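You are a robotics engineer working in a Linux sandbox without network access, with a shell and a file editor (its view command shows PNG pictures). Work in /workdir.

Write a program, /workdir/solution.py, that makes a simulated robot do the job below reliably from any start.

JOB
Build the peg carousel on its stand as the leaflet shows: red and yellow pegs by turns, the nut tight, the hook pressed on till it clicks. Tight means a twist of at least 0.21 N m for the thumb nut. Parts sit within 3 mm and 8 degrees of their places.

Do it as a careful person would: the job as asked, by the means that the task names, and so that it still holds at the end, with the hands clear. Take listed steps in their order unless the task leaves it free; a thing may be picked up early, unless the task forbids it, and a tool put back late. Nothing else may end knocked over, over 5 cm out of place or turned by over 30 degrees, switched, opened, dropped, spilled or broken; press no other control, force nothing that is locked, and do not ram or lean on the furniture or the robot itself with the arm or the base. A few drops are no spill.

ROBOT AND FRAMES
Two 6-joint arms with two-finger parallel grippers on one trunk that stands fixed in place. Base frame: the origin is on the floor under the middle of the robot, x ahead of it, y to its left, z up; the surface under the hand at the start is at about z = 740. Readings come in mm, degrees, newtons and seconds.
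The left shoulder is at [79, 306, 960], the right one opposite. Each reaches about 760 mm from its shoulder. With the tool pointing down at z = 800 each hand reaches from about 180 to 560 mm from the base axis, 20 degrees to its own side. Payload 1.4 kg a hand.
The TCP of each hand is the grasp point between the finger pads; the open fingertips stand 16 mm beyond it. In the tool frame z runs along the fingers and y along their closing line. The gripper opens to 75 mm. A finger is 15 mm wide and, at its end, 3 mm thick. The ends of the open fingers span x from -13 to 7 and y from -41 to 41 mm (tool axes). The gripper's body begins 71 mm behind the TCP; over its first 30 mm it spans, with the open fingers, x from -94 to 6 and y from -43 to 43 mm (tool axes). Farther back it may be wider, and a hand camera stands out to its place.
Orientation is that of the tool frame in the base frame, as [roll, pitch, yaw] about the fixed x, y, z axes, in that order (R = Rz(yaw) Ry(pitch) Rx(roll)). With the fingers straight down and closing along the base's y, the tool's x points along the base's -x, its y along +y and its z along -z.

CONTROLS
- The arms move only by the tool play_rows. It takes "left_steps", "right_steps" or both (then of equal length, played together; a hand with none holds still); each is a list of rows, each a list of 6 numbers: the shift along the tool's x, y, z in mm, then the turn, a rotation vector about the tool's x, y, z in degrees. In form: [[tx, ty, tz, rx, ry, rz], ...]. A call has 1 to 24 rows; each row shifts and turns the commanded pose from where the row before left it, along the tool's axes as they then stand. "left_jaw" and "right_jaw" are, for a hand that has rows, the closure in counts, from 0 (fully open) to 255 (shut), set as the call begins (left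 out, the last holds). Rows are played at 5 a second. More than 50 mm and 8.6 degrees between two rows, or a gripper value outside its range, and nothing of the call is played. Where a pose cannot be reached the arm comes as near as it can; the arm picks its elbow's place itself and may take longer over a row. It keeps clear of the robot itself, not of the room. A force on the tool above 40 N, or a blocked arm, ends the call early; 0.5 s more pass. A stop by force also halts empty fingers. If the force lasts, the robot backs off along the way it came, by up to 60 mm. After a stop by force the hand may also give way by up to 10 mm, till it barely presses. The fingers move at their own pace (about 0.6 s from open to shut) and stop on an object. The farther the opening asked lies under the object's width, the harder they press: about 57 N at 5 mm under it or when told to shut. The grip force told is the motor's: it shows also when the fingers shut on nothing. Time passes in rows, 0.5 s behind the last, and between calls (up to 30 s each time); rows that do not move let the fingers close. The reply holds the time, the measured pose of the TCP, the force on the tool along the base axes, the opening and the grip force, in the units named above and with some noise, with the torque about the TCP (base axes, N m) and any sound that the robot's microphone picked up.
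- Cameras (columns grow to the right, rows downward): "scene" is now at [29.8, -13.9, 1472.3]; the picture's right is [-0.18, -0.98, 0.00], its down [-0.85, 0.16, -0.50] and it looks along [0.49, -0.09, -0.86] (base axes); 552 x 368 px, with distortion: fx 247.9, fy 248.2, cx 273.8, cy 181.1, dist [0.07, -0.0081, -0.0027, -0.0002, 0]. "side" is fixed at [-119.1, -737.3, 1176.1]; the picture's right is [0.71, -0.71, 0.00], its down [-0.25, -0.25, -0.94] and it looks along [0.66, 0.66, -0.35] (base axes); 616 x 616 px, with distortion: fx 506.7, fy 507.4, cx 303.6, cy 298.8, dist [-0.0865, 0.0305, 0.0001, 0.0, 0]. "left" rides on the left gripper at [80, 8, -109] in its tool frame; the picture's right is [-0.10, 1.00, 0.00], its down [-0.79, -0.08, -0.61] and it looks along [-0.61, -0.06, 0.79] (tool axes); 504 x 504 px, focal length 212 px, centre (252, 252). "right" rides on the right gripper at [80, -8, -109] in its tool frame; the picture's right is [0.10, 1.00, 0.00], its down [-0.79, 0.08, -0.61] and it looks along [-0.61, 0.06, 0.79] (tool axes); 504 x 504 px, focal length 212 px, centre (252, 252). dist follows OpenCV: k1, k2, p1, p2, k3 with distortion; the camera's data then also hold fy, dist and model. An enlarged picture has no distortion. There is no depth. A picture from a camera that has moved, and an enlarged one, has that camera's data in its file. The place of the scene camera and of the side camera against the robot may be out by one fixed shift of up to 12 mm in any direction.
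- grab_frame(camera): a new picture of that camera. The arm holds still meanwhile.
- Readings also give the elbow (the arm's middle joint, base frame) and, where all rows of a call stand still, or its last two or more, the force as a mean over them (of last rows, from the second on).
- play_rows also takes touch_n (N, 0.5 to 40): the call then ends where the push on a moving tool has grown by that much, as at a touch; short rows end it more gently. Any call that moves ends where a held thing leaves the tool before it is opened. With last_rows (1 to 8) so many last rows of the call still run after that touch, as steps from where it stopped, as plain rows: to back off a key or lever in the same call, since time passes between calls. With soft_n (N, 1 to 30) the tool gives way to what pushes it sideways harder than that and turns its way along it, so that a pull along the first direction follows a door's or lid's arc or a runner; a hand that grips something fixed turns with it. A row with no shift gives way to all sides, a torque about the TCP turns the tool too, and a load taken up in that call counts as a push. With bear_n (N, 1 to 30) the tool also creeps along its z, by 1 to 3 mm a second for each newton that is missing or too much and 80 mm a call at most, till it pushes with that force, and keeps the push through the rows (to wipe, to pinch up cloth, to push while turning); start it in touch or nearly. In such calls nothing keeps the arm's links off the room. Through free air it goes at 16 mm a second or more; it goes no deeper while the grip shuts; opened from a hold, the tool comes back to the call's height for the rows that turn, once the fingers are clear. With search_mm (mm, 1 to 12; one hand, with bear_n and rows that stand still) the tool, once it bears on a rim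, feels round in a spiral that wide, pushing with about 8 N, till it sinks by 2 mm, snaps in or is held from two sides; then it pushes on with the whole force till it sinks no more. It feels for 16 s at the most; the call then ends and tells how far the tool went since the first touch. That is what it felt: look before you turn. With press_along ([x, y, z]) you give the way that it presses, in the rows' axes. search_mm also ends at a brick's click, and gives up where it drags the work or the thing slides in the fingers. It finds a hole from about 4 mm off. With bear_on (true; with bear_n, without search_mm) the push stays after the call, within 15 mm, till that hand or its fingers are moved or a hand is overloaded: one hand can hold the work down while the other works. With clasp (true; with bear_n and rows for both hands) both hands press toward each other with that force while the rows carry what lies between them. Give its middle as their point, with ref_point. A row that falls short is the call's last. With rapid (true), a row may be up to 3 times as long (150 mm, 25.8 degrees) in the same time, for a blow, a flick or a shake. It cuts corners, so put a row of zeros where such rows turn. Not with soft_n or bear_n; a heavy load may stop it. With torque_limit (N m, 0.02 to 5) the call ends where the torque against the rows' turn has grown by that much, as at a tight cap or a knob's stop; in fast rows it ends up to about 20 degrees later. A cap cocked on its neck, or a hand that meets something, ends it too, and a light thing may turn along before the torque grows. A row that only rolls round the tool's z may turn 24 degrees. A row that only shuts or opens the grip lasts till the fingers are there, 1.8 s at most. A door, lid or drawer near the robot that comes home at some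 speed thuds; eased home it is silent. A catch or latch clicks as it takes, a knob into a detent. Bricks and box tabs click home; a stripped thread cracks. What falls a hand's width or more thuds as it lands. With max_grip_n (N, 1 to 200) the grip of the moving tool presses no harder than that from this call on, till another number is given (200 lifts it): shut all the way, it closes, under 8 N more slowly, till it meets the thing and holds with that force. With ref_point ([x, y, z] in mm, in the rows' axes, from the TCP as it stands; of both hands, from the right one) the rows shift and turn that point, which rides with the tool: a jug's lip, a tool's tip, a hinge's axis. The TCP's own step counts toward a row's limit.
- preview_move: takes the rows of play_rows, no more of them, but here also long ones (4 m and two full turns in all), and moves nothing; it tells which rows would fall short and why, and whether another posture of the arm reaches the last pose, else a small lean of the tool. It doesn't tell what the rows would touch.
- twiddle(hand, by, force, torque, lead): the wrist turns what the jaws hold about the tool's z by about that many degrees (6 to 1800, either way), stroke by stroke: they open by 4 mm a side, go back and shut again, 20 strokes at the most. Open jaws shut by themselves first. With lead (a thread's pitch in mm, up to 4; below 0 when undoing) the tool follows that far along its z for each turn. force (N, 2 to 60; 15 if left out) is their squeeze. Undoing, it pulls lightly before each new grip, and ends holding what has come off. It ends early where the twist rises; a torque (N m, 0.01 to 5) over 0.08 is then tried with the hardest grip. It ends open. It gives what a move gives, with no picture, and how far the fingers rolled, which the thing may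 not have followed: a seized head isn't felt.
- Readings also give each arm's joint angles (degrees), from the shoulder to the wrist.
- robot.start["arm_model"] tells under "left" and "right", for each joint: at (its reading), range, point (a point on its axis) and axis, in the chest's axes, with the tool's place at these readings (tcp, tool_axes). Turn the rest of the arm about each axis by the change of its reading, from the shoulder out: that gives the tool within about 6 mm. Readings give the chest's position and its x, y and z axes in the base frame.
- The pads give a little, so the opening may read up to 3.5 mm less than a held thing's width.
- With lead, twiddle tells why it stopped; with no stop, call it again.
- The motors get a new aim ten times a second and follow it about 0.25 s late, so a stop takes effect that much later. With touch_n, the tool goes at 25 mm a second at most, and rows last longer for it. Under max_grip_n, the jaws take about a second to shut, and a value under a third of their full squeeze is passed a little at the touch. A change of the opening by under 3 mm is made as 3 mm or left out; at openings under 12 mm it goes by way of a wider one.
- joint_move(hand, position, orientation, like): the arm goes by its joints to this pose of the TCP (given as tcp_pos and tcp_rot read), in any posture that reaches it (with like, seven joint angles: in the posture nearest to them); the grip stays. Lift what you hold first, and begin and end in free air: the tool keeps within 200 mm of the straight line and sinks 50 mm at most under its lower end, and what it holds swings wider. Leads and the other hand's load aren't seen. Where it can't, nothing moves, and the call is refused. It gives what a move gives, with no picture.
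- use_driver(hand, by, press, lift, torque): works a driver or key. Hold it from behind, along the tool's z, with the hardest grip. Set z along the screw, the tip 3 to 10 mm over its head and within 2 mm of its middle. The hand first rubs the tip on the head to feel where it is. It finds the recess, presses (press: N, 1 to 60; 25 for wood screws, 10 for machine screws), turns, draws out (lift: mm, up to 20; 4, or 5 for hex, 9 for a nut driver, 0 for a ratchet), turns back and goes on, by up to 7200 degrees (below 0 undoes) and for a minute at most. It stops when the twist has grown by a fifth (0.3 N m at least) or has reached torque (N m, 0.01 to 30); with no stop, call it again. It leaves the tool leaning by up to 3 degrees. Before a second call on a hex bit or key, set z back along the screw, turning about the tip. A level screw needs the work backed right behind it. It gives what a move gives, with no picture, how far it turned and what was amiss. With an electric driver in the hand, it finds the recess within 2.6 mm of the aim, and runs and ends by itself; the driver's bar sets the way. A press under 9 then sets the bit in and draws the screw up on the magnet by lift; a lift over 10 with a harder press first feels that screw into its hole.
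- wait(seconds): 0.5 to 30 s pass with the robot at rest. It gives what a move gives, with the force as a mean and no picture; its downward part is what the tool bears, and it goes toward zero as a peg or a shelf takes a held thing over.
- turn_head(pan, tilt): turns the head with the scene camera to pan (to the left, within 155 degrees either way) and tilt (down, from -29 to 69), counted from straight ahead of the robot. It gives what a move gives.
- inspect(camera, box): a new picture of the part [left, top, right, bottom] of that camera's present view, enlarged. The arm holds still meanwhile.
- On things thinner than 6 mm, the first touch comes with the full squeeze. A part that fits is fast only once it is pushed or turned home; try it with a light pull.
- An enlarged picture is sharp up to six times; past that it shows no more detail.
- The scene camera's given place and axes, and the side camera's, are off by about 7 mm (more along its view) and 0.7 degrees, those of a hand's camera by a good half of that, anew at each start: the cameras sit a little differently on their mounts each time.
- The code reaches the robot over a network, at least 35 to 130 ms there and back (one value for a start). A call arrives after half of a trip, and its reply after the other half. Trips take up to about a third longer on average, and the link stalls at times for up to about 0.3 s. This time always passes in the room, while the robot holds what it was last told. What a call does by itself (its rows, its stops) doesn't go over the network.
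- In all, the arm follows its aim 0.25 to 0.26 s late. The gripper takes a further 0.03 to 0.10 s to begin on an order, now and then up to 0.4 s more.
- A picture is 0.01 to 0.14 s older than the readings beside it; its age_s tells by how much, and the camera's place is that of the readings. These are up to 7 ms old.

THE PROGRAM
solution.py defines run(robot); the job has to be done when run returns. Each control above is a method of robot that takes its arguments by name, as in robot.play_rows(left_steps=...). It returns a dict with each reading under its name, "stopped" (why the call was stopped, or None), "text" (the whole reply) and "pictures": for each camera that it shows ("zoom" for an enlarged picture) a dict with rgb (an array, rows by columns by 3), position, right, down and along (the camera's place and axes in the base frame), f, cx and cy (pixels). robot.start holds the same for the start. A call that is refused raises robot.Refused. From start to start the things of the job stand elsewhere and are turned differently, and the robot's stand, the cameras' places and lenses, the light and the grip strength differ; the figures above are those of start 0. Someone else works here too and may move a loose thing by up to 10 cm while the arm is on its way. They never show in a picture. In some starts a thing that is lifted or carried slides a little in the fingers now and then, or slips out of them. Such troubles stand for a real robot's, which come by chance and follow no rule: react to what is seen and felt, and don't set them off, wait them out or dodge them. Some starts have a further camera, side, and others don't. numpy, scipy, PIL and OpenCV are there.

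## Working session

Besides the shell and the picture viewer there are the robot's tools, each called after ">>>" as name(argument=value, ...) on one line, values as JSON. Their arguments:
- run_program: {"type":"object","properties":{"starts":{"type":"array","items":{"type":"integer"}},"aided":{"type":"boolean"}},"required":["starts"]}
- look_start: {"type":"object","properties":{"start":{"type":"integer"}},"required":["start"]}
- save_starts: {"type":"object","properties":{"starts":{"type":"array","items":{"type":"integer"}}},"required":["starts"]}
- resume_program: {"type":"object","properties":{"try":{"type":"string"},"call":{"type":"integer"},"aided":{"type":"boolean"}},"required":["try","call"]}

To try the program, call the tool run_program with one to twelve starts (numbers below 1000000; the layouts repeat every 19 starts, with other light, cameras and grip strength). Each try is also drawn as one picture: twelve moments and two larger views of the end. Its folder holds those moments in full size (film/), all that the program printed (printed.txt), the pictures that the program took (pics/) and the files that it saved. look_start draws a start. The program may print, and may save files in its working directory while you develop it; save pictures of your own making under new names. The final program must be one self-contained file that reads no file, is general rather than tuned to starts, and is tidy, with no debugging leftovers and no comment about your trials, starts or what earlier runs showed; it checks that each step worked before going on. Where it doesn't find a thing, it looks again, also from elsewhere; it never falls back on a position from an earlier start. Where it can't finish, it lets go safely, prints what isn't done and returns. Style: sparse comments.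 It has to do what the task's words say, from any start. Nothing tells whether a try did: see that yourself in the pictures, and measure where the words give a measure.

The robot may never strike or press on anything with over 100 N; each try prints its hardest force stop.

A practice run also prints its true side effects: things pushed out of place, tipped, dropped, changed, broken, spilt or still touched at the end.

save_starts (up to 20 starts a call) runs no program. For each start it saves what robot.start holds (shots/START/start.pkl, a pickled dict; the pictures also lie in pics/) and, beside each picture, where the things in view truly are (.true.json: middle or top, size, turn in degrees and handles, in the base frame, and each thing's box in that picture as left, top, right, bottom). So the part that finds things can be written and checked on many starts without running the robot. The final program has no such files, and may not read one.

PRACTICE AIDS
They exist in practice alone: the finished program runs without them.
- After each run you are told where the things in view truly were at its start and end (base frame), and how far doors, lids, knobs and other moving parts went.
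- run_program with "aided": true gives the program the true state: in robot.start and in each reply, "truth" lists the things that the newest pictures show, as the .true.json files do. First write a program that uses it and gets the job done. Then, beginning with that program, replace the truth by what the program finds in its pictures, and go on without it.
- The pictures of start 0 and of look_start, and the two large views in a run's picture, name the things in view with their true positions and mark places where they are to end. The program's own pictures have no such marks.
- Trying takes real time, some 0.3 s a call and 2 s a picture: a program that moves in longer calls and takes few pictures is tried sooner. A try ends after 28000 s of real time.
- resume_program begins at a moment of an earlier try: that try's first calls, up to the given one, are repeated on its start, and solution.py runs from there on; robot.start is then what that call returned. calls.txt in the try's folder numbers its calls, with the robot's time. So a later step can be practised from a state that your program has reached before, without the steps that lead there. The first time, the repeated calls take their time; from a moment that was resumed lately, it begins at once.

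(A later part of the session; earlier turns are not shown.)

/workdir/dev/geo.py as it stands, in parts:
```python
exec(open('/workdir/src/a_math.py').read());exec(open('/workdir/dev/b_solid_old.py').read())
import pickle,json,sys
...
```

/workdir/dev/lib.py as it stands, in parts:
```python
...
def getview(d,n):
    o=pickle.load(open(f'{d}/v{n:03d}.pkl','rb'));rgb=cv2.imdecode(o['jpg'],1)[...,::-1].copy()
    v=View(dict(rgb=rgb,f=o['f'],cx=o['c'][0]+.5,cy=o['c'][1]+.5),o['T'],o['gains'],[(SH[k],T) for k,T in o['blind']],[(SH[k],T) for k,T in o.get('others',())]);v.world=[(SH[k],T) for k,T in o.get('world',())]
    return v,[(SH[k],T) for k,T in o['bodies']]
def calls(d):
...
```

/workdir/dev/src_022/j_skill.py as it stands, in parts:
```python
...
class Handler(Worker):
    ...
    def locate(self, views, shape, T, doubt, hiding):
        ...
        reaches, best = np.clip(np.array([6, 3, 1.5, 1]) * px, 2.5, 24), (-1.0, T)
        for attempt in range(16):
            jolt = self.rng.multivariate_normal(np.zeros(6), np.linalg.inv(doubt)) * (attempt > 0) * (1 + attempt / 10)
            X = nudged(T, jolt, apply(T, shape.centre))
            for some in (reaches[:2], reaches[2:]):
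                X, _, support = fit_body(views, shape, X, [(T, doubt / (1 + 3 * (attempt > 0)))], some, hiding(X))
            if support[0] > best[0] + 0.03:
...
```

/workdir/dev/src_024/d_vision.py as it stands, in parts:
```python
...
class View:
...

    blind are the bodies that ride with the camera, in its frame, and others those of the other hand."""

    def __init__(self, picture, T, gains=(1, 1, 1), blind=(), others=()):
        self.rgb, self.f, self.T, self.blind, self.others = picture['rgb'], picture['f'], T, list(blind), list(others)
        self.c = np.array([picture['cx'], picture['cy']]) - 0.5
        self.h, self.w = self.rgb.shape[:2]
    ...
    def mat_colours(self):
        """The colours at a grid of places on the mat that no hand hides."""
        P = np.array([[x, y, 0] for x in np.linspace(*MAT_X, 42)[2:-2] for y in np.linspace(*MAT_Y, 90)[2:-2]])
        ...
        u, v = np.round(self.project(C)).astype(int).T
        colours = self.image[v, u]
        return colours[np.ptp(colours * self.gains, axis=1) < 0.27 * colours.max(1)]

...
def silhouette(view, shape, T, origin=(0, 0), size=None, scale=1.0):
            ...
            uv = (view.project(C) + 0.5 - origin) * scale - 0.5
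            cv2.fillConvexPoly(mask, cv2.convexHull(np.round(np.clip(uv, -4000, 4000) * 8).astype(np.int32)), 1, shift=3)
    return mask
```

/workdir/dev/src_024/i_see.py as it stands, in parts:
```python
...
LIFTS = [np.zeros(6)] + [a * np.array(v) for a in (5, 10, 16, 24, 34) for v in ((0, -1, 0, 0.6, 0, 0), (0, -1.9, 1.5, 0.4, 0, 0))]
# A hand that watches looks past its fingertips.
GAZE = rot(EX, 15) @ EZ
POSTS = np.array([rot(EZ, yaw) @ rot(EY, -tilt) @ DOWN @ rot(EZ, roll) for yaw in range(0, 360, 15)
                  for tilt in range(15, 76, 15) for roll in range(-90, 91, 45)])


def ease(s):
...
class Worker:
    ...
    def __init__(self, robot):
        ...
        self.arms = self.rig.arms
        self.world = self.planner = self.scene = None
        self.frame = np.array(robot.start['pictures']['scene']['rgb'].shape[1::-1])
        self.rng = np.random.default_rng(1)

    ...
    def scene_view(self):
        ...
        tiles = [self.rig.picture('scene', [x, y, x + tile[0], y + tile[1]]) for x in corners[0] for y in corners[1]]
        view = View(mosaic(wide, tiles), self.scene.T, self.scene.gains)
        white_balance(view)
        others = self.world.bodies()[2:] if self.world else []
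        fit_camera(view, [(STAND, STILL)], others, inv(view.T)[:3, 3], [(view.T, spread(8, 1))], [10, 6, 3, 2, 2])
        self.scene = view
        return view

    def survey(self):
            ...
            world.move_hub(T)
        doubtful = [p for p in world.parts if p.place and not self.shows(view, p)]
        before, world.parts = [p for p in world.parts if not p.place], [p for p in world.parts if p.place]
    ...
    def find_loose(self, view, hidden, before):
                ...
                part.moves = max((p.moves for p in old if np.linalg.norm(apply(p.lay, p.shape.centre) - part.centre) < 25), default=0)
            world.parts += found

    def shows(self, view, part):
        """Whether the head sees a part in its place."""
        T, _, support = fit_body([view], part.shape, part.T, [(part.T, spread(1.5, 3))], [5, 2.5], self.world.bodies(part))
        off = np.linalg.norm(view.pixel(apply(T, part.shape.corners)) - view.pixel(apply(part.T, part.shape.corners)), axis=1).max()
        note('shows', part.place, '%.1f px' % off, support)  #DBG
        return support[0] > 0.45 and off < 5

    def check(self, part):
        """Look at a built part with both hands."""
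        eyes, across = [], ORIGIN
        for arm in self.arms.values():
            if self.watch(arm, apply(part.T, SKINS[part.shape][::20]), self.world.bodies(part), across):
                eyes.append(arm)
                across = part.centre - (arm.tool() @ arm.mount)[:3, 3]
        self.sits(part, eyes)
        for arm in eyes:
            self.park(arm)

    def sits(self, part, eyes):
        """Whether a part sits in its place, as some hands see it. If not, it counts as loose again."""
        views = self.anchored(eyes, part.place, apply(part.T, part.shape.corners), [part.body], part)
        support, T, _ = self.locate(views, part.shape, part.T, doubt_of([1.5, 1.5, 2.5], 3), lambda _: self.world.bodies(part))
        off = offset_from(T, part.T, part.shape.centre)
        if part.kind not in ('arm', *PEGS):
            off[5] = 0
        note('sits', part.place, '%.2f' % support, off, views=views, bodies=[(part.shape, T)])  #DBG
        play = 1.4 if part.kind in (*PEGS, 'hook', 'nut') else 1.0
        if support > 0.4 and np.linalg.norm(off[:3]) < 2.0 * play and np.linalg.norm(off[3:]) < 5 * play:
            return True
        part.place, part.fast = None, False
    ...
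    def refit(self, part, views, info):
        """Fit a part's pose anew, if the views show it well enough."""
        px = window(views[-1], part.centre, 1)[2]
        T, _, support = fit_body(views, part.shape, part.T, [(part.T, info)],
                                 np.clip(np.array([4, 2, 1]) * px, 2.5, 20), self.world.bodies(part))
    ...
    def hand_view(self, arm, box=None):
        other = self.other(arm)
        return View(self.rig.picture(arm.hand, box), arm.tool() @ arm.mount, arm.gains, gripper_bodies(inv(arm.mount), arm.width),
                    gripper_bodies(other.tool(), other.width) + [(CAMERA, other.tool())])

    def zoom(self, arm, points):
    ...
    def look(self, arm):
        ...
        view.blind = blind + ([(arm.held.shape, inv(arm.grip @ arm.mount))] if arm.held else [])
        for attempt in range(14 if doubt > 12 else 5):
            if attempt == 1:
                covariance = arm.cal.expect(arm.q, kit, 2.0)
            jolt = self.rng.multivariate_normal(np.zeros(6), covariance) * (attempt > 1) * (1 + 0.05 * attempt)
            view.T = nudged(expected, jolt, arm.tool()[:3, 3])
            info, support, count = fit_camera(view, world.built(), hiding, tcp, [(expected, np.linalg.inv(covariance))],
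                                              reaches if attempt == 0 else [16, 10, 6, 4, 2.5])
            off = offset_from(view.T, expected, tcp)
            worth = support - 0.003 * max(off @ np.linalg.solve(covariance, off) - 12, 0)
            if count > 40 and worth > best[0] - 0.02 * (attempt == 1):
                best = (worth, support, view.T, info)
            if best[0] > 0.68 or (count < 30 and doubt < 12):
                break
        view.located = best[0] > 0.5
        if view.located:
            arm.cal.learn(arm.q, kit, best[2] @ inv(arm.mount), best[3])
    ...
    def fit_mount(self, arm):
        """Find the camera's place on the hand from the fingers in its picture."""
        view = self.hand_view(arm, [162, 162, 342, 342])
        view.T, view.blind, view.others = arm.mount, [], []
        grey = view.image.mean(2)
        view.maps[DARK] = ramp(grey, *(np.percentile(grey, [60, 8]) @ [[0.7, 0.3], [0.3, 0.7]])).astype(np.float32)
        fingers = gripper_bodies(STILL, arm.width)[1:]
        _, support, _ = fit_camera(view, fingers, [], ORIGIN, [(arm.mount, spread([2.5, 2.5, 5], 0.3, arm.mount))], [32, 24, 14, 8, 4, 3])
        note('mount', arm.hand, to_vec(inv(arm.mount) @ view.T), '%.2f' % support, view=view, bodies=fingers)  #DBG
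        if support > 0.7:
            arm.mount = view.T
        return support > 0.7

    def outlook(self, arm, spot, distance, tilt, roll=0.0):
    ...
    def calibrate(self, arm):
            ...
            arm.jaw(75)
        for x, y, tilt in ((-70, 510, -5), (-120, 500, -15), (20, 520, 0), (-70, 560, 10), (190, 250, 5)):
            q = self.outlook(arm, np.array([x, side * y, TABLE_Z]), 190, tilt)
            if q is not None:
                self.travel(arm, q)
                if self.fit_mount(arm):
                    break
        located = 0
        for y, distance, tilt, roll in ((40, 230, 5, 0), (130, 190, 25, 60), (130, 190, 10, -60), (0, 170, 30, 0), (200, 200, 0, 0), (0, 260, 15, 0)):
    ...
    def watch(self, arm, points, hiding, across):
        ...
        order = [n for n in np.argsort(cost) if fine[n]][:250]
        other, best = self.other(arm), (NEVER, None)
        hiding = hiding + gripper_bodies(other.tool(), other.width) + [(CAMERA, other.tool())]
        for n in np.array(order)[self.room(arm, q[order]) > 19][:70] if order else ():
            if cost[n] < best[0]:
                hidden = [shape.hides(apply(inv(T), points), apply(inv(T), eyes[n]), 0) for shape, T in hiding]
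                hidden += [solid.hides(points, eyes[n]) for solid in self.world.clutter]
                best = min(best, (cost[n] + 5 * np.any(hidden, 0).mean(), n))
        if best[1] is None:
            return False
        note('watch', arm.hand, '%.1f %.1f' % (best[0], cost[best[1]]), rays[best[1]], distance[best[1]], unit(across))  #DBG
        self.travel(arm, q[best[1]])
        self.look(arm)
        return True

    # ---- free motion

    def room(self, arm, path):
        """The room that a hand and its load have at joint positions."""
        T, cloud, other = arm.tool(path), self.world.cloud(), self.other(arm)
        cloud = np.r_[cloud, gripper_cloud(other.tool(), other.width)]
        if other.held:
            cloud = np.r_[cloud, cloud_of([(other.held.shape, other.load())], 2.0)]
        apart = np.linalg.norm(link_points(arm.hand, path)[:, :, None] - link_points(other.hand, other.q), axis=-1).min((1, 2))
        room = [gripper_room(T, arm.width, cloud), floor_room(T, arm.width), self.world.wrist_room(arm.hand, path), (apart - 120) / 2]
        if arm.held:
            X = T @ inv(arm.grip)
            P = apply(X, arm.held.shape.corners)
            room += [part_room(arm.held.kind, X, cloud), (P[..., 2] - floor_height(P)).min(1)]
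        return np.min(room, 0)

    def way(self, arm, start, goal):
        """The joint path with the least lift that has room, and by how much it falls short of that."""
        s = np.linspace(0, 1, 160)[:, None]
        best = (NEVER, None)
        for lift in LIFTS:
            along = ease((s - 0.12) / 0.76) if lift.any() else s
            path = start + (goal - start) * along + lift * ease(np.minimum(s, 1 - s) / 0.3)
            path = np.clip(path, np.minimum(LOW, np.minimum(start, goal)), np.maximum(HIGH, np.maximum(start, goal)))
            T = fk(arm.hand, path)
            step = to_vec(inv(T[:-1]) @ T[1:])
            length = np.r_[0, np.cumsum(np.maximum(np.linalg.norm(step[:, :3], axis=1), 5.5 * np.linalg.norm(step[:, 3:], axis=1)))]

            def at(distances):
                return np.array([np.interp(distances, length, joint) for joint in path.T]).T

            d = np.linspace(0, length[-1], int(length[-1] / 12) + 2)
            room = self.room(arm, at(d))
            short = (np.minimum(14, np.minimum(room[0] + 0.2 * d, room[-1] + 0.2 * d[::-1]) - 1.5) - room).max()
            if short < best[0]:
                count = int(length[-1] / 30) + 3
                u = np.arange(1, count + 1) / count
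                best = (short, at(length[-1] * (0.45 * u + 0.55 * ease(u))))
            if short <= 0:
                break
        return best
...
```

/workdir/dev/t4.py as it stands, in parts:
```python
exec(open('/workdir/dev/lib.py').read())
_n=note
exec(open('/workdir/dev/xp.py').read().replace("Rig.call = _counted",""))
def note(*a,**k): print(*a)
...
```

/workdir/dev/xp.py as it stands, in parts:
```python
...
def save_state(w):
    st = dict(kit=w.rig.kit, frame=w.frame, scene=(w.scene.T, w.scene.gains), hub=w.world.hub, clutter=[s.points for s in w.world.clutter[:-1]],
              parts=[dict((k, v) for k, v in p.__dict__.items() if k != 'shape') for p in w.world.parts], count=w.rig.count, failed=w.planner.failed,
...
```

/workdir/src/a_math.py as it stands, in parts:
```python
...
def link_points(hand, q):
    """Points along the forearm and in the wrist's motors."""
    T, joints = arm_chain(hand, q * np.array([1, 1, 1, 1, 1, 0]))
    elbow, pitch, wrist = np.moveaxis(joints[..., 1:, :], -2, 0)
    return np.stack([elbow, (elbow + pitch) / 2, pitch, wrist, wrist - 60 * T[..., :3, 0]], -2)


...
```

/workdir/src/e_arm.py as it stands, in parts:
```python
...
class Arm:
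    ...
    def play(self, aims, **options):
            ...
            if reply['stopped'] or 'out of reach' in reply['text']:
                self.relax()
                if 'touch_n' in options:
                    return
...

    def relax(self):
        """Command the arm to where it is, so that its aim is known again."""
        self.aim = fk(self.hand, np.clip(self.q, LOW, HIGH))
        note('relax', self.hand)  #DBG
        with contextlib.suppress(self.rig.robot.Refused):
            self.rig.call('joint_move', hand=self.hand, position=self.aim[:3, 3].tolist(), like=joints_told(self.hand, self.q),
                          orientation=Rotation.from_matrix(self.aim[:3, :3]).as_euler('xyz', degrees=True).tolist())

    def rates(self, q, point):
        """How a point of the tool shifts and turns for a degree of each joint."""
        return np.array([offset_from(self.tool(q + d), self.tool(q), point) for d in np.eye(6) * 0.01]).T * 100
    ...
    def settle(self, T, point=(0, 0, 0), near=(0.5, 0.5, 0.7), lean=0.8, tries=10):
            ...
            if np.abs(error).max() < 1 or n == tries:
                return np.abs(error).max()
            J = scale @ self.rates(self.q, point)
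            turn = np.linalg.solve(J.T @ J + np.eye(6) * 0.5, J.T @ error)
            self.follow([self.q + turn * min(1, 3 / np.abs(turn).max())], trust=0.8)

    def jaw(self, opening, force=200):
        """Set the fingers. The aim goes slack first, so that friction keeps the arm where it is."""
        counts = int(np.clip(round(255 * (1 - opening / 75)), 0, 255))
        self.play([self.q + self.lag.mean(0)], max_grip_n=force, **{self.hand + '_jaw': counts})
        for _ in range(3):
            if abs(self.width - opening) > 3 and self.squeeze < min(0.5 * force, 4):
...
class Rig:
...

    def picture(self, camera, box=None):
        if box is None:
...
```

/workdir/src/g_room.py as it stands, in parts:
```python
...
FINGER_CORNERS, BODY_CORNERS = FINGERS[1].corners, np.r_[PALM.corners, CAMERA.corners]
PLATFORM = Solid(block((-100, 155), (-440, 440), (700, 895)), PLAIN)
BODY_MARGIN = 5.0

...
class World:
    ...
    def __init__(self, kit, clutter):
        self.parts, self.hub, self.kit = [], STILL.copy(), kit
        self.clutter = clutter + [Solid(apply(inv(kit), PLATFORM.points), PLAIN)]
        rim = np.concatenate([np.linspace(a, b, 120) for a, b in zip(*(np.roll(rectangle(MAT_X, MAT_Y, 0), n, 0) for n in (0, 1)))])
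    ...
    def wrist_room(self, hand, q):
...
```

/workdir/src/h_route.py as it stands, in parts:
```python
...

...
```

```bash
cd /workdir; export OMP_NUM_THREADS=1; cp -r src dev/src_026; cat > /tmp/ed.py <<'E'
exec(open('/workdir/dev/sub.py').read())
# ---- vision
sub('src/d_vision.py','''    blind are the bodies that ride with the camera, in its frame, and others those of the other hand."""

    def __init__(self, picture, T, gains=(1, 1, 1), blind=(), others=()):
        self.rgb, self.f, self.T, self.blind, self.others = picture['rgb'], picture['f'], T, list(blind), list(others)
''','''    blind are the bodies that ride with the camera, in its frame, others those of the other hand, and things the rest."""

    def __init__(self, picture, T, gains=(1, 1, 1), blind=(), others=(), things=()):
        self.rgb, self.f, self.T = picture['rgb'], picture['f'], T
        self.blind, self.others, self.things = list(blind), list(others), list(things)
''')
sub('src/d_vision.py','''that no hand hides."""''','''that nothing known hides."""''')
sub('src/d_vision.py','''        colours = self.image[v, u]
''','''        colours = self.image[v, u][~masked(self, self.others + self.things)[v, u]]
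''')
sub('src/d_vision.py','''.astype(np.int32)), 1, shift=3)
    return mask
''','''.astype(np.int32)), 1, shift=3)
    return mask


def masked(view, bodies):
    return sum((silhouette(view, *body) for body in bodies), np.zeros((view.h, view.w), np.uint8)) > 0
''')
# ---- arm
sub('src/e_arm.py','''                self.relax()
                if 'touch_n' in options:''','''                self.rig.relax()
                if 'touch_n' in options:''')
sub('src/e_arm.py','''    def relax(self):
        """Command the arm to where it is, so that its aim is known again."""
        self.aim = fk(self.hand, np.clip(self.q, LOW, HIGH))
        note('relax', self.hand)  #DBG
        with contextlib.suppress(self.rig.robot.Refused):
            self.rig.call('joint_move', hand=self.hand, position=self.aim[:3, 3].tolist(), like=joints_told(self.hand, self.q),
                          orientation=Rotation.from_matrix(self.aim[:3, :3]).as_euler('xyz', degrees=True).tolist())

''','')
sub('src/e_arm.py','''            self.relax()
        elif free:''','''            self.rig.relax()
        elif free:''')
sub('src/e_arm.py','''                return np.abs(error).max()
''','''                return np.abs(error).max()
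            if n == 6 and np.abs(error).max() > 3:
                self.rig.relax()
''')
sub('src/e_arm.py','''        """Set the fingers. The aim goes slack first, so that friction keeps the arm where it is."""
        counts = int(np.clip(round(255 * (1 - opening / 75)), 0, 255))
        self.play([self.q + self.lag.mean(0)], max_grip_n=force, **{self.hand + '_jaw': counts})
''','''        """Set the fingers. As they let go the aim goes slack, so that friction keeps the arm where it is."""
        counts = int(np.clip(round(255 * (1 - opening / 75)), 0, 255))
        aim = self.q + self.lag.mean(0) if opening and self.squeeze > 2 else ik(self.hand, self.aim)[0]
        self.play([aim], max_grip_n=force, **{self.hand + '_jaw': counts})
''')
sub('src/e_arm.py','''    def picture(self, camera, box=None):''','''    def relax(self):
        """Command the arms to where they are, so that their aims are known again."""
        note('relax')  #DBG
        for hand, arm in self.arms.items():
            arm.aim = fk(hand, np.clip(arm.q, LOW, HIGH))
            with contextlib.suppress(self.robot.Refused):
                self.call('joint_move', hand=hand, position=arm.aim[:3, 3].tolist(), like=joints_told(hand, arm.q),
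                          orientation=Rotation.from_matrix(arm.aim[:3, :3]).as_euler('xyz', degrees=True).tolist())

    def picture(self, camera, box=None):''')
# ---- links
sub('src/a_math.py','''    """Points along the forearm and in the wrist's motors."""''','''    """Points along the forearm, in the wrist's motors and in the palm."""''')
sub('src/a_math.py','''    return np.stack([elbow, (elbow + pitch) / 2, pitch, wrist, wrist - 60 * T[..., :3, 0]], -2)
''','''    return np.stack([elbow, (elbow + pitch) / 2, pitch, wrist, wrist - 60 * T[..., :3, 0], wrist + 95 * T[..., :3, 2]], -2)


def arms_apart(hand, q, other_q):
    """The room between the links of the two arms."""
    apart = np.linalg.norm(link_points(hand, q)[..., None, :] - link_points(OTHER[hand], other_q)[..., None, :, :], axis=-1)
    apart[..., -1, -1] += 100
    return (apart.min((-1, -2)) - 115) / 2
''')
sub('src/g_room.py','''PLATFORM = Solid(block((-100, 155), (-440, 440), (700, 895)), PLAIN)
''','''TRUNK = [block((-100, 155), (-440, 440), (700, 895)), block((-100, 45), (-90, 90), (895, 1400))]
''')
sub('src/g_room.py','''clutter + [Solid(apply(inv(kit), PLATFORM.points), PLAIN)]''','''clutter + [Solid(apply(inv(kit), points), PLAIN) for points in TRUNK]''')
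sub('src/g_room.py','''        P = apply(inv(self.kit), link_points(hand, q)[..., [1, 2, 4], :].reshape(-1, 3))
        return np.min([s.depth(P) for s in self.clutter], 0).reshape(*q.shape[:-1], 3).min(-1) - 45''','''        P = apply(inv(self.kit), link_points(hand, q)[..., :5, :].reshape(-1, 3))
        return np.min([s.depth(P) for s in self.clutter], 0).reshape(*q.shape[:-1], 5).min(-1) - 45''')
sub('dev/xp.py','w.world.clutter[:-1]','w.world.clutter[:-2]')
sub('dev/lib.py',"for k,T in o.get('world',())]\n","for k,T in o.get('world',())];v.things=v.world\n")
E
python3 /tmp/ed.py; grep -h "zero" runs/027_start1/out.txt | cut -c1-170; grep -n "no arm is seen" runs/026_start*/out.txt | head -2;  grep -h " enter " runs/026_start*/out.txt | sed 's/.*left //' | awk '{print $1}' | sort -n | awk '{a[NR]=$1} END{print NR, a[int(NR*.5)],a[int(NR*.8)],a[int(NR*.9)],a[int(NR*.95)],a[int(NR*.98)],a[NR]}'; grep -h " grip width\| regrip" runs/026_start1/out.txt | head -3; python3 - <<'E'
import pickle
out=[]
with open('/workdir/runs/026_start1/calls.pkl','rb') as f:
    while True:
        try: out.append(pickle.load(f))
        except EOFError: break
print([(c['n'],c['r']['left_width'],c['r']['left_gripper_force']) for c in out[60:140] if 'left_jaw' in c['k']])
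E
```

```text
2 4s zero aim [60. 32. 45.] lag [ 0.61  0.17 -1.18] err [-3.58  4.84  0.4 ] [-5.3  0.9 -1.6] 
3 5s zero aim [60. 32. 45.] lag [ 0.59  0.22 -1.22] err [-3.58  4.94  0.4 ] [-5.5 -0.9 -0.8] 
4 6s zero4 aim [60. 32. 45.] lag [ 0.52  0.36 -1.28] err [-3.48  4.94  0.4 ] [-4.9  0.1 -1. ] 
37 36s zero aim [60. 44. 45.] lag [0.01 0.17 0.03] err [ 0.78  1.1  -0.2 ] [-2.8  0.  -0.3] 
38 36s zero aim [60. 44. 45.] lag [0.01 0.17 0.03] err [ 0.78  1.1  -0.2 ] [-2.2 -0.7 -0.3] 
39 38s zero4 aim [60. 44. 45.] lag [0.01 0.17 0.03] err [ 0.78  1.1  -0.2 ] [-1.4 -0.2  0.8] 
runs/026_start9/out.txt:393:578 956s TROUBLE no arm is seen 
runs/026_start9/out.txt:403:585 956s TROUBLE no arm is seen 
161 0.7 0.9 1.0 1.0 2.2 32.8
52 95s grip width 11.2 of 12.0 [ 0.73  0.49  0.88  0.05 -0.39 -0.13] 
77 144s grip width 11.2 of 12.0 [ 0.46 -1.12  0.34 -0.19 -0.13 -0.22] 
108 199s grip width 11.1 of 12.0 [-1.44  1.33  0.82 -0.68 -0.07  0.16] 
[(99, 46.2, 0.2), (104, 32.2, 0.1), (108, 11.1, 34.4), (115, 20.1, 0.0)]
```

```bash
cd /workdir; export OMP_NUM_THREADS=1; cat > /tmp/ed.py <<'E'
exec(open('/workdir/dev/sub.py').read())
F='src/i_see.py'
sub(F,'''        view = View(mosaic(wide, tiles), self.scene.T, self.scene.gains)
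        white_balance(view)
        others = self.world.bodies()[2:] if self.world else []
''','''        others = self.world.bodies()[2:] if self.world else []
        view = View(mosaic(wide, tiles), self.scene.T, self.scene.gains, things=others)
        white_balance(view)
''')
sub(F,'''if p.place and not self.shows(view, p)]''','''if p.place and not p.fast and not self.shows(view, p)]''')
sub(F,'''            world.parts += found

''','''            world.parts += found
        self.last_seen = [apply(p.lay, p.shape.centre) for p in before] + self.last_seen

    def search(self, kinds):
        """Look with the hands for parts that the head doesn't see, first where one was last. Returns whether one was found."""
        world = self.world
        vacant = [spot for spot in self.last_seen if all(np.linalg.norm(p.centre - spot) > 20 for p in world.loose())]
        for spot in vacant[:3] + list(self.rng.permutation(SEARCH_SPOTS)):
            arm = self.arms[HANDS[int(apply(self.rig.kit, spot)[1] < 0)]]
            posts = (self.outlook(arm, spot, 220, tilt, roll) for tilt in (-15, 0, 15, 30) for roll in self.rng.permutation([-50, 0, 50]))
            q = next((q for q in posts if q is not None), None)
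            if q is None:
                continue
            self.park(self.other(arm))
            arm.jaw(75)
            self.travel(arm, q)
            self.look(arm)
            view = self.hand_view(arm, [92, 92, 412, 412])
            P = view.on_plane(np.mgrid[:view.w:4, :view.h:4].T.reshape(-1, 2), 0)
            away = (P[:, :2] < [WORK_X[0], WORK_Y[0]]).any(1) | (P[:, :2] > [WORK_X[1], WORK_Y[1]]).any(1)
            away |= view.blocked(apply(inv(view.T), P)) | np.any([s.hides(P, view.T[:3, 3]) for s in world.clutter], 0)
            hidden = cv2.resize(away.reshape(len(range(0, view.h, 4)), -1).astype(np.uint8), (view.w, view.h)) > 0
            found = [part for kind in kinds for part in
                     find_parts(view, kind, COUNTS[kind] - sum(p.kind == kind for p in world.parts), world.bodies(), hidden)]
            note('search', spot.round(), [(p.kind, p.centre.round().tolist()) for p in found], view=view, bodies=[p.body for p in found])  #DBG
            if found:
                world.parts += found
                return True
        return False

''')
sub(F,'''        self.world = self.planner = self.scene = None
''','''        self.world = self.planner = self.scene = None
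        self.last_seen = []
''')
sub(F,'''for tilt in range(15, 76, 15) for roll in range(-90, 91, 45)])
''','''for tilt in range(15, 76, 15) for roll in range(-90, 91, 45)])
SEARCH_SPOTS = np.array([[x, y, 0.0] for x in (-110, 130) for y in (-380, -130, 130, 380)])
''')
sub(F,'''        if support > 0.4 and np.linalg.norm(off[:3]) < 2.0 * play''','''        if support > 0.5 and np.linalg.norm(off[:3]) < 2.0 * play''')
sub(F,'''        if support > 0.4:
            part.T = part.lay = T''','''        if support > 0.5:
            part.T = part.lay = T''')
sub(F,'''        px = window(views[-1], part.centre, 1)[2]
''','''        views, px = [view.shaded(COLOURS[part.kind]) for view in views], window(views[-1], part.centre, 1)[2]
''')
sub(F,'''        other = self.other(arm)
        return View(self.rig.picture(arm.hand, box), arm.tool() @ arm.mount, arm.gains, gripper_bodies(inv(arm.mount), arm.width),
                    gripper_bodies(other.tool(), other.width) + [(CAMERA, other.tool())])
''','''        other, held = self.other(arm), [(a.held.shape, a.load()) for a in self.arms.values() if a.held]
        return View(self.rig.picture(arm.hand, box), arm.tool() @ arm.mount, arm.gains, gripper_bodies(inv(arm.mount), arm.width),
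                    gripper_bodies(other.tool(), other.width) + [(CAMERA, other.tool())], self.world.bodies() + held)
''')
sub(F,'''        for attempt in range(14 if doubt > 12 else 5):
            if attempt == 1:
                covariance = arm.cal.expect(arm.q, kit, 2.0)
''','''        for attempt in range(16):
            if attempt in (1, 5):
                covariance = arm.cal.expect(arm.q, kit, 2.0 if attempt == 1 else 4.0)
                reaches = [16, 10, 6, 4, 2.5] if attempt == 1 else [28, 18, 12, 6, 4, 2.5]
''')
sub(F,'''[(expected, np.linalg.inv(covariance))],
                                              reaches if attempt == 0 else [16, 10, 6, 4, 2.5])''','''[(expected, np.linalg.inv(covariance))], reaches)''')
sub(F,'''best[0] - 0.02 * (attempt == 1):''','''best[0] - 0.02 * (attempt in (1, 5)):''')
sub(F,'''            if best[0] > 0.68 or (count < 30 and doubt < 12):
                break
        view.located = best[0] > 0.5
''','''            if best[0] > 0.68 or doubt < 12 and (count < 30 or attempt > 3 and (best[0] > 0.55 or count < 100)):
                break
        view.located, view.lost = best[0] > 0.5, best[0] <= 0.5 and count > 150
''')
sub(F,'''        """Find the camera's place on the hand from the fingers in its picture."""
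        view = self.hand_view(arm, [162, 162, 342, 342])
        view.T, view.blind, view.others = arm.mount, [], []
''','''        """The edge support and the camera's place on the hand, as the fingers in its picture have it."""
        view = self.hand_view(arm, [162, 162, 342, 342])
        view.T, view.blind, view.others, view.things = arm.mount, [], [], []
''')
sub(F,'''        fingers = gripper_bodies(STILL, arm.width)[1:]
        _, support, _ = fit_camera(view, fingers, [], ORIGIN, [(arm.mount, spread([2.5, 2.5, 5], 0.3, arm.mount))], [32, 24, 14, 8, 4, 3])
        note('mount', arm.hand, to_vec(inv(arm.mount) @ view.T), '%.2f' % support, view=view, bodies=fingers)  #DBG
        if support > 0.7:
            arm.mount = view.T
        return support > 0.7
''','''        fingers, doubt, best = gripper_bodies(STILL, arm.width)[1:], np.array([2.5, 3, 5.5]), (0.0, arm.mount)
        for attempt in range(14):
            view.T = arm.mount @ pose(None, self.rng.normal(0, doubt) * (attempt > 0))
            support = fit_camera(view, fingers, [], ORIGIN, [(arm.mount, spread(doubt, 0.3, arm.mount))], [32, 24, 14, 8, 4, 3])[1]
            best = max(best, (support, view.T), key=lambda b: b[0])
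            if best[0] > 0.86 - 0.02 * attempt and best[0] > 0.72:
                break
        view.T = best[1]  #DBG
        note('mount', arm.hand, to_vec(inv(arm.mount) @ view.T), '%.2f' % best[0], attempt, view=view, bodies=fingers)  #DBG
        return best
''')
sub(F,'''        for x, y, tilt in ((-70, 510, -5), (-120, 500, -15), (20, 520, 0), (-70, 560, 10), (190, 250, 5)):
            q = self.outlook(arm, np.array([x, side * y, TABLE_Z]), 190, tilt)
            if q is not None:
                self.travel(arm, q)
                if self.fit_mount(arm):
                    break
''','''        best = (0.0, arm.mount)
        for x, y, tilt in ((-70, 510, -5), (-120, 500, -15), (20, 520, 0), (-70, 560, 10), (190, 250, 5), (-100, 200, 0), (0, 300, 10)):
            q = self.outlook(arm, np.array([x, side * y, TABLE_Z]), 190, tilt)
            if q is not None and best[0] < 0.72:
                self.travel(arm, q)
                best = max(best, self.fit_mount(arm), key=lambda b: b[0])
        arm.mount = best[1]
''')
sub(F,'''        other, best = self.other(arm), (NEVER, None)
        hiding = hiding + gripper_bodies(other.tool(), other.width) + [(CAMERA, other.tool())]
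        for n in np.array(order)[self.room(arm, q[order]) > 19][:70] if order else ():
            if cost[n] < best[0]:
                hidden = [shape.hides(apply(inv(T), points), apply(inv(T), eyes[n]), 0) for shape, T in hiding]
                hidden += [solid.hides(points, eyes[n]) for solid in self.world.clutter]
                best = min(best, (cost[n] + 5 * np.any(hidden, 0).mean(), n))
        if best[1] is None:
            return False
        note('watch', arm.hand, '%.1f %.1f' % (best[0], cost[best[1]]), rays[best[1]], distance[best[1]], unit(across))  #DBG
        self.travel(arm, q[best[1]])
        self.look(arm)
        return True
''','''        other, ranked = self.other(arm), []
        hiding = hiding + gripper_bodies(other.tool(), other.width) + [(CAMERA, other.tool())]
        for n in np.array(order)[self.room(arm, q[order]) > 19][:70] if order else ():
            if len(ranked) < 3 or cost[n] < min(ranked)[0]:
                hidden = [shape.hides(apply(inv(T), points), apply(inv(T), eyes[n]), 0) for shape, T in hiding]
                hidden += [solid.hides(points, eyes[n]) for solid in self.world.clutter]
                ranked.append((cost[n] + 5 * np.any(hidden, 0).mean(), n))
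        for _, n in sorted(ranked)[:3]:
            note('watch', arm.hand, '%.1f %.1f' % (_, cost[n]), rays[n], distance[n], unit(across))  #DBG
            with contextlib.suppress(Trouble):
                self.travel(arm, q[n])
                self.look(arm)
                return True
        return False
''')
s=open('/workdir/'+F).read()
s=s[:s.index('    # ---- free motion')]+'''    # ---- free motion

    def room(self, arm, path):
        """The room that a hand and its load have at joint positions."""
        T, cloud, other = arm.tool(path), self.world.cloud(), self.other(arm)
        cloud = np.r_[cloud, gripper_cloud(other.tool(), other.width)]
        if other.held:
            cloud = np.r_[cloud, cloud_of([(other.held.shape, other.load())], 2.0)]
        room = [gripper_room(T, arm.width, cloud), floor_room(T, arm.width), self.world.wrist_room(arm.hand, path),
                arms_apart(arm.hand, path, other.q)]
        if arm.held:
            X = T @ inv(arm.grip)
            P = apply(X, arm.held.shape.corners)
            room += [part_room(arm.held.kind, X, cloud), (P[..., 2] - floor_height(P)).min(1)]
        return np.min(room, 0)

    def escapes(self, arm, q):
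        """Straight ways from joint positions to where there is more room, the best first."""
        T, steps = arm.tool(q), np.arange(0, 99, 7.0)
        ways = np.r_[[EZ if arm.held else -T[:3, 2], -T[:3, 2]], EXITS]
        paths, margin = arm.joints(shifted(np.tile(T, (len(ways), len(steps), 1, 1)), ways[:, None] * steps[:, None]))
        room = self.room(arm, paths.reshape(-1, 6)).reshape(margin.shape)
        fine = (margin > min(margin[0, 0], 0) - 0.5) & (room > min(room[0, 0] - 1.5, 12))
        worth = np.where(np.minimum.accumulate(fine, 1), np.minimum(room, 30) - steps / 20, -NEVER)
        worth[:, 0], found = -NEVER, []
        worth[0] += 6
        while len(found) < 2 and worth.max() > min(room[0, 0], 30):
            n, last = np.unravel_index(worth.argmax(), worth.shape)
            found.append(paths[n, :last + 1])
            worth[angle(ways, ways[n]) < 45] = -NEVER
        return found

    def way(self, arm, start, goal):
        """The joint path with the least lift that has room, and by how much it falls short of that."""
        s = np.linspace(0, 1, 160)[:, None]
        best = (NEVER, None)
        for lift in LIFTS:
            along = ease((s - 0.12) / 0.76) if lift.any() else s
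            path = start + (goal - start) * along + lift * ease(np.minimum(s, 1 - s) / 0.3)
            path = np.clip(path, np.minimum(LOW, np.minimum(start, goal)), np.maximum(HIGH, np.maximum(start, goal)))
            T = fk(arm.hand, path)
            step = to_vec(inv(T[:-1]) @ T[1:])
            length = np.r_[0, np.cumsum(np.maximum(np.linalg.norm(step[:, :3], axis=1), 5.5 * np.linalg.norm(step[:, 3:], axis=1)))]

            def at(distances):
                return np.array([np.interp(distances, length, joint) for joint in path.T]).T

            d = np.linspace(0, length[-1], int(length[-1] / 12) + 2)
            room = self.room(arm, at(d))
            wanted = np.minimum(14, np.minimum(room[0] + 0.2 * d, room[-1] + 0.2 * d[::-1]) - 1.5)
            short = (wanted - room).max() + RISKY * (room < np.minimum(wanted, 4) - 1.5).any()
            if short < best[0]:
                count = int(length[-1] / 30) + 3
                u = np.arange(1, count + 1) / count
                best = (short, at(length[-1] * (0.45 * u + 0.55 * ease(u))))
            if short <= 0:
                break
        return best

    def route(self, arm, goal):
        """Like way, but where needed with straight ends and through a posture high over the table."""
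        best = self.way(arm, arm.q, goal)
        if best[0] <= 0:
            return best
        outs, ins = (self.escapes(arm, q) + [q[None]] for q in (arm.q, goal))

        def easiest(pairs):
            found = (NEVER, None)
            for out, into in pairs:
                if found[0] > 0:
                    short, path = self.way(arm, out[-1], into[-1])
                    found = min(found, (short, np.r_[out[1:], path, into[-2::-1]]), key=lambda f: f[0])
            return found

        best = min(best, easiest(itertools.product(outs, ins)), key=lambda b: b[0])
        for middle in ((0.0, 95.0, 60.0), (-20.0, 110.0, 60.0), (10.0, 60.0, 70.0), (0.0, 60.0, 30.0)):
            via = np.r_[(arm.q[0] + goal[0]) / 2, middle, 0, (arm.q[5] + goal[5]) / 2][None]
            if best[0] > 0 and self.room(arm, via)[0] > 14:
                first, second = easiest((out, via) for out in outs), easiest((via, into) for into in ins)
                best = min(best, (max(first[0], second[0]), np.r_[first[1], second[1]]), key=lambda b: b[0])
        return best

    def travel(self, arm, goal):
        if np.abs(goal - arm.q).max() < 0.3:
            return
        if (goal < LOW - 3).any() or (goal > HIGH + 3).any():
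            raise Trouble('a pose is out of reach')
        short, path = self.route(arm, goal)
        note('travel', arm.hand, len(path), '%.1f' % short, goal.round())  #DBG
        if short >= RISKY:
            raise Trouble('no free way')
        path = np.r_[[arm.q], path, path[-1:]]
        try:
            arm.follow(path[1:])
            if np.abs(arm.q - np.clip(goal, LOW, HIGH)).max() > 4:
                raise Trouble(f'the {arm.hand} hand is held back')
        except Trouble:
            reached = max(np.abs(path - arm.q).sum(1).argmin(), 1)
            arm.follow(path[max(reached - 2, 0):reached][::-1])
            raise

    def park(self, arm):
        """Take a hand away from the work; if the other one is in its way, that goes first."""
        if np.abs(arm.q - PARK[arm.hand]).max() > 4:
            try:
                self.travel(arm, PARK[arm.hand])
            except Trouble:
                for one in (self.other(arm), arm):
                    self.travel(one, PARK[one.hand])
'''
s=s.replace("# A hand that watches","RISKY = 9.0\n# A hand that watches")
open('/workdir/'+F,'w').write(s)

F='src/j_skill.py'
sub(F,'''        self.look(arm)
        view = self.zoom(arm, round_about(apply(part.T, part.shape.corners), 14))
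        others, colour = self.world.bodies(part), COLOURS[part.kind]
        alike = [(shape, T) for shape, T in others if (shape.colour == colour).any()]
        ignored = sum(silhouette(view, *body) for body in alike + [(shape, view.T @ T) for shape, T in view.blind]) > 0
        weight, shaded = evidence(view, colour, ignored), view.shaded(colour)
''','''        if self.look(arm).lost:
            raise Trouble(f'the {arm.hand} camera does not find the stand')
        view = self.zoom(arm, round_about(apply(part.T, part.shape.corners), 14))
        others, colour = self.world.bodies(part), COLOURS[part.kind]
        alike = [(shape, T) for shape, T in others if (shape.colour == colour).any()]
        weight = evidence(view, colour, masked(view, alike + [(shape, view.T @ T) for shape, T in view.blind]))
        shaded = view.shaded(colour)
''')
sub(F,'''for far in (-18, -8, 8, 18)]
''','''for far in (-18, -8, 8, 18)]
            fits += [judged(shaded, part.kind, weight, shifted(part.T, sight * far), others, 0.8, False) for far in (-10, 10)]
            fits += [judged(shaded, part.kind, weight, T, others, 0.8) for T in guesses(view, part.kind, weight, view.pixel(part.centre))[:6]]
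''')
sub(F,'''        if mean < 0.2 or support < 0.48:''','''        if support + mean < 0.7 or support < (0.4 if part.kind == 'nut' else 0.48):''')
sub(F,'''        view = self.hand_view(arm, [132, 132, 372, 372]).shaded(COLOURS[part.kind])
        others = self.world.bodies(part)
''','''        view, others = self.hand_view(arm, [132, 132, 372, 372]), self.world.bodies(part)
''')
sub(F,'''        arm.jaw(0, GRIP_FORCE)
''','''        if grasps.grade[g] == ROUGH:
            arm.jaw(0, 6)
        arm.jaw(0, GRIP_FORCE)
''')
sub(F,'''lean=1.2, tries=6)''','''lean=1.2, tries=12)''')
sub(F,'''        fits = [(*self.locate(views, part.shape, tool @ inv(grip), doubt, lambda _: self.world.bodies()), grade) for grip, grade in grips]
        support, T, seen, grade = max(fits, key=lambda fit: fit[0])
''','''        fits = [(*self.locate(views, part.shape, tool @ inv(grip), doubt, lambda _: self.world.bodies()), grade) for grip, grade in grips]
        support, T, seen, grade = max(fits, key=lambda fit: fit[0])
        # From above, an arm that lies on its back looks much like one that doesn't.
        if part.kind == 'arm' and min((met for _, met, shown in seen if shown > 0.3), default=0) < 0.68:
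            upturned = self.locate(views, part.shape, T @ UPTURN, 3 * doubt, lambda _: self.world.bodies())
            fits.append(upturned)  #DBG
            if upturned[0] > max(support + 0.08, 0.6):
                (support, T, seen), part.lay = upturned, part.lay @ UPTURN
''')
sub(F,'''GRIP_FORCE, DRAG_FORCE = 40, 4.0
''','''GRIP_FORCE, DRAG_FORCE = 40, 4.0
UPTURN = turned(STILL, rot(EX, 180), SHAPES['arm'].solids[0].centre)
''')
sub(F,'''if support < 0.45 or giver.width < 3:''','''if support < 0.35 or giver.width < 3:''')
sub(F,'''lean=1.5, tries=5)''','''lean=1.5, tries=8)''')

F='src/h_route.py'
sub(F,'''    return (np.abs(T[..., 2, 3] - RACK_TOP) < 3) & (T[..., 2, 2] > 0.9)''','''    return (T[..., 2, 3] > RACK_TOP - 3) & (T[..., 2, 3] < RACK_TOP + RACK_DROP + 1) & (T[..., 2, 2] > 0.9)''')
sub(F,'''HOP, PASS, DETOUR, HAND_GAP = 1.3, 1.4, 6.0, 5.0''','''HOP, PASS, DETOUR, HAND_GAP, RACK_DROP = 1.3, 1.4, 6.0, 5.0, 8.0''')
sub(F,'''            T = np.r_[SLOTS[part_room(part.kind, SLOTS, cloud_of([(HUB, STILL)] + [p.body for p in others])) > 10], T]
''','''            slots = SLOTS[part_room(part.kind, SLOTS, cloud_of([(HUB, STILL)] + [p.body for p in others])) > 10]
            T = np.r_[slots, shifted(slots[:len(slots) * (part.T is None)], RACK_DROP * EZ), T]
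''')
sub(F,'''np.where(hanging(T), 0.3 * crowd, ''','''np.where(hanging(T), 0.3 * crowd + (T[:, 2, 3] - RACK_TOP) / 10, ''')
sub(F,'''        for s in np.r_[order[hanging(spots[order])][:4], order[~hanging(spots[order])][:10]]:
''','''        level = hanging(spots[order]) * (1 + (spots[order, 2, 3] > RACK_TOP + 3))
        for s in np.r_[order[level == 1][:4], order[level == 2][:4], order[level == 0][:10]]:
''')
sub(F,'''        best = best[np.isfinite(cost[best])]
''','''        best = best[np.isfinite(cost[best])]
        best = best[arms_apart('left', *(self.arms[hand].joints(X[best] @ T)[0] for hand, T in zip(HANDS, (left, right)))) > 8]
''')
E
python3 /tmp/ed.py
```

```text
(no output)
```

```bash
cd /workdir; for k in arm red yellow cover nut hook; do echo -n "$k: "; grep -h " held $k " runs/026_start*/out.txt | sed "s/.*held $k \['//" | cut -c1-4 | sort -n | awk '{a[NR]=$1} END{print NR, a[1],a[2],a[3],a[4],a[5],a[6],"|",a[int(NR*.1)+1],a[int(NR*.5)]}'; done; grep " held " runs/026_start*/out.txt | grep "\['0\.[0-4]" | cut -c10-170 | head -20
```

```text
arm: 362 0.23 0.25 0.44 0.44 0.45 0.47 | 0.61 0.75
red: 71 0.76 0.77 0.77 0.81 0.81 0.81 | 0.83 0.90
yellow: 75 0.48 0.74 0.74 0.75 0.76 0.78 | 0.79 0.88
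cover: 27 0.60 0.71 0.75 0.77 0.77 0.79 | 0.75 0.87
nut: 42 0.61 0.61 0.62 0.75 0.80 0.80 | 0.80 0.94
hook: 38 0.56 0.67 0.71 0.71 0.74 0.74 | 0.71 0.90
start0/out.txt:520 826s held arm ['0.25', '0.22'] [  0.57   4.59   0.99  24.29   0.   -13.93] 0.25 1.0  [v141]
start0/out.txt:522 829s held arm ['0.47', '0.35'] [  0.45   4.19   0.66  24.09  -0.03 -14.03] 0.47 1.0  [v143]
start17/out.txt:67 111s held yellow ['0.48'] [ 0.76 -0.07 -0.77 -0.23 -0.51  0.06] 0.09 1.0 0.87 1.0  [v020] [v021]
start2/out.txt:87 159s held arm ['0.44'] [-3.18 -0.13 -1.89 -0.99  1.18  1.  ] 0.53 1.0 0.27 0.6  [v026] [v027]
start2/out.txt:90 162s held arm ['0.44'] [ 3.58 -0.81  2.63 -0.64  0.24  0.48] 0.51 1.0 0.32 0.5  [v028] [v029]
start2/out.txt:249 428s held arm ['0.49'] [ 2.15  0.44 -1.01  1.1  -1.52 -0.11] 0.49 1.0  [v083]
start2/out.txt:256 440s held arm ['0.45'] [-1.36 -0.71 -1.43 -1.28  1.34 -0.22] 0.42 1.0 0.47 1.0  [v086] [v087]
start7/out.txt:161 284s held arm ['0.23'] [-0. -0.  0. -0. -0. -0.] 0.09 1.0 0.69 0.3  [v050] [v051]
start9/out.txt:385 640s held arm ['0.48'] [-1.39 -0.11 -0.82 -0.15 -0.61 -0.11] 0.42 1.0 0.68 0.3  [v118] [v119]
```

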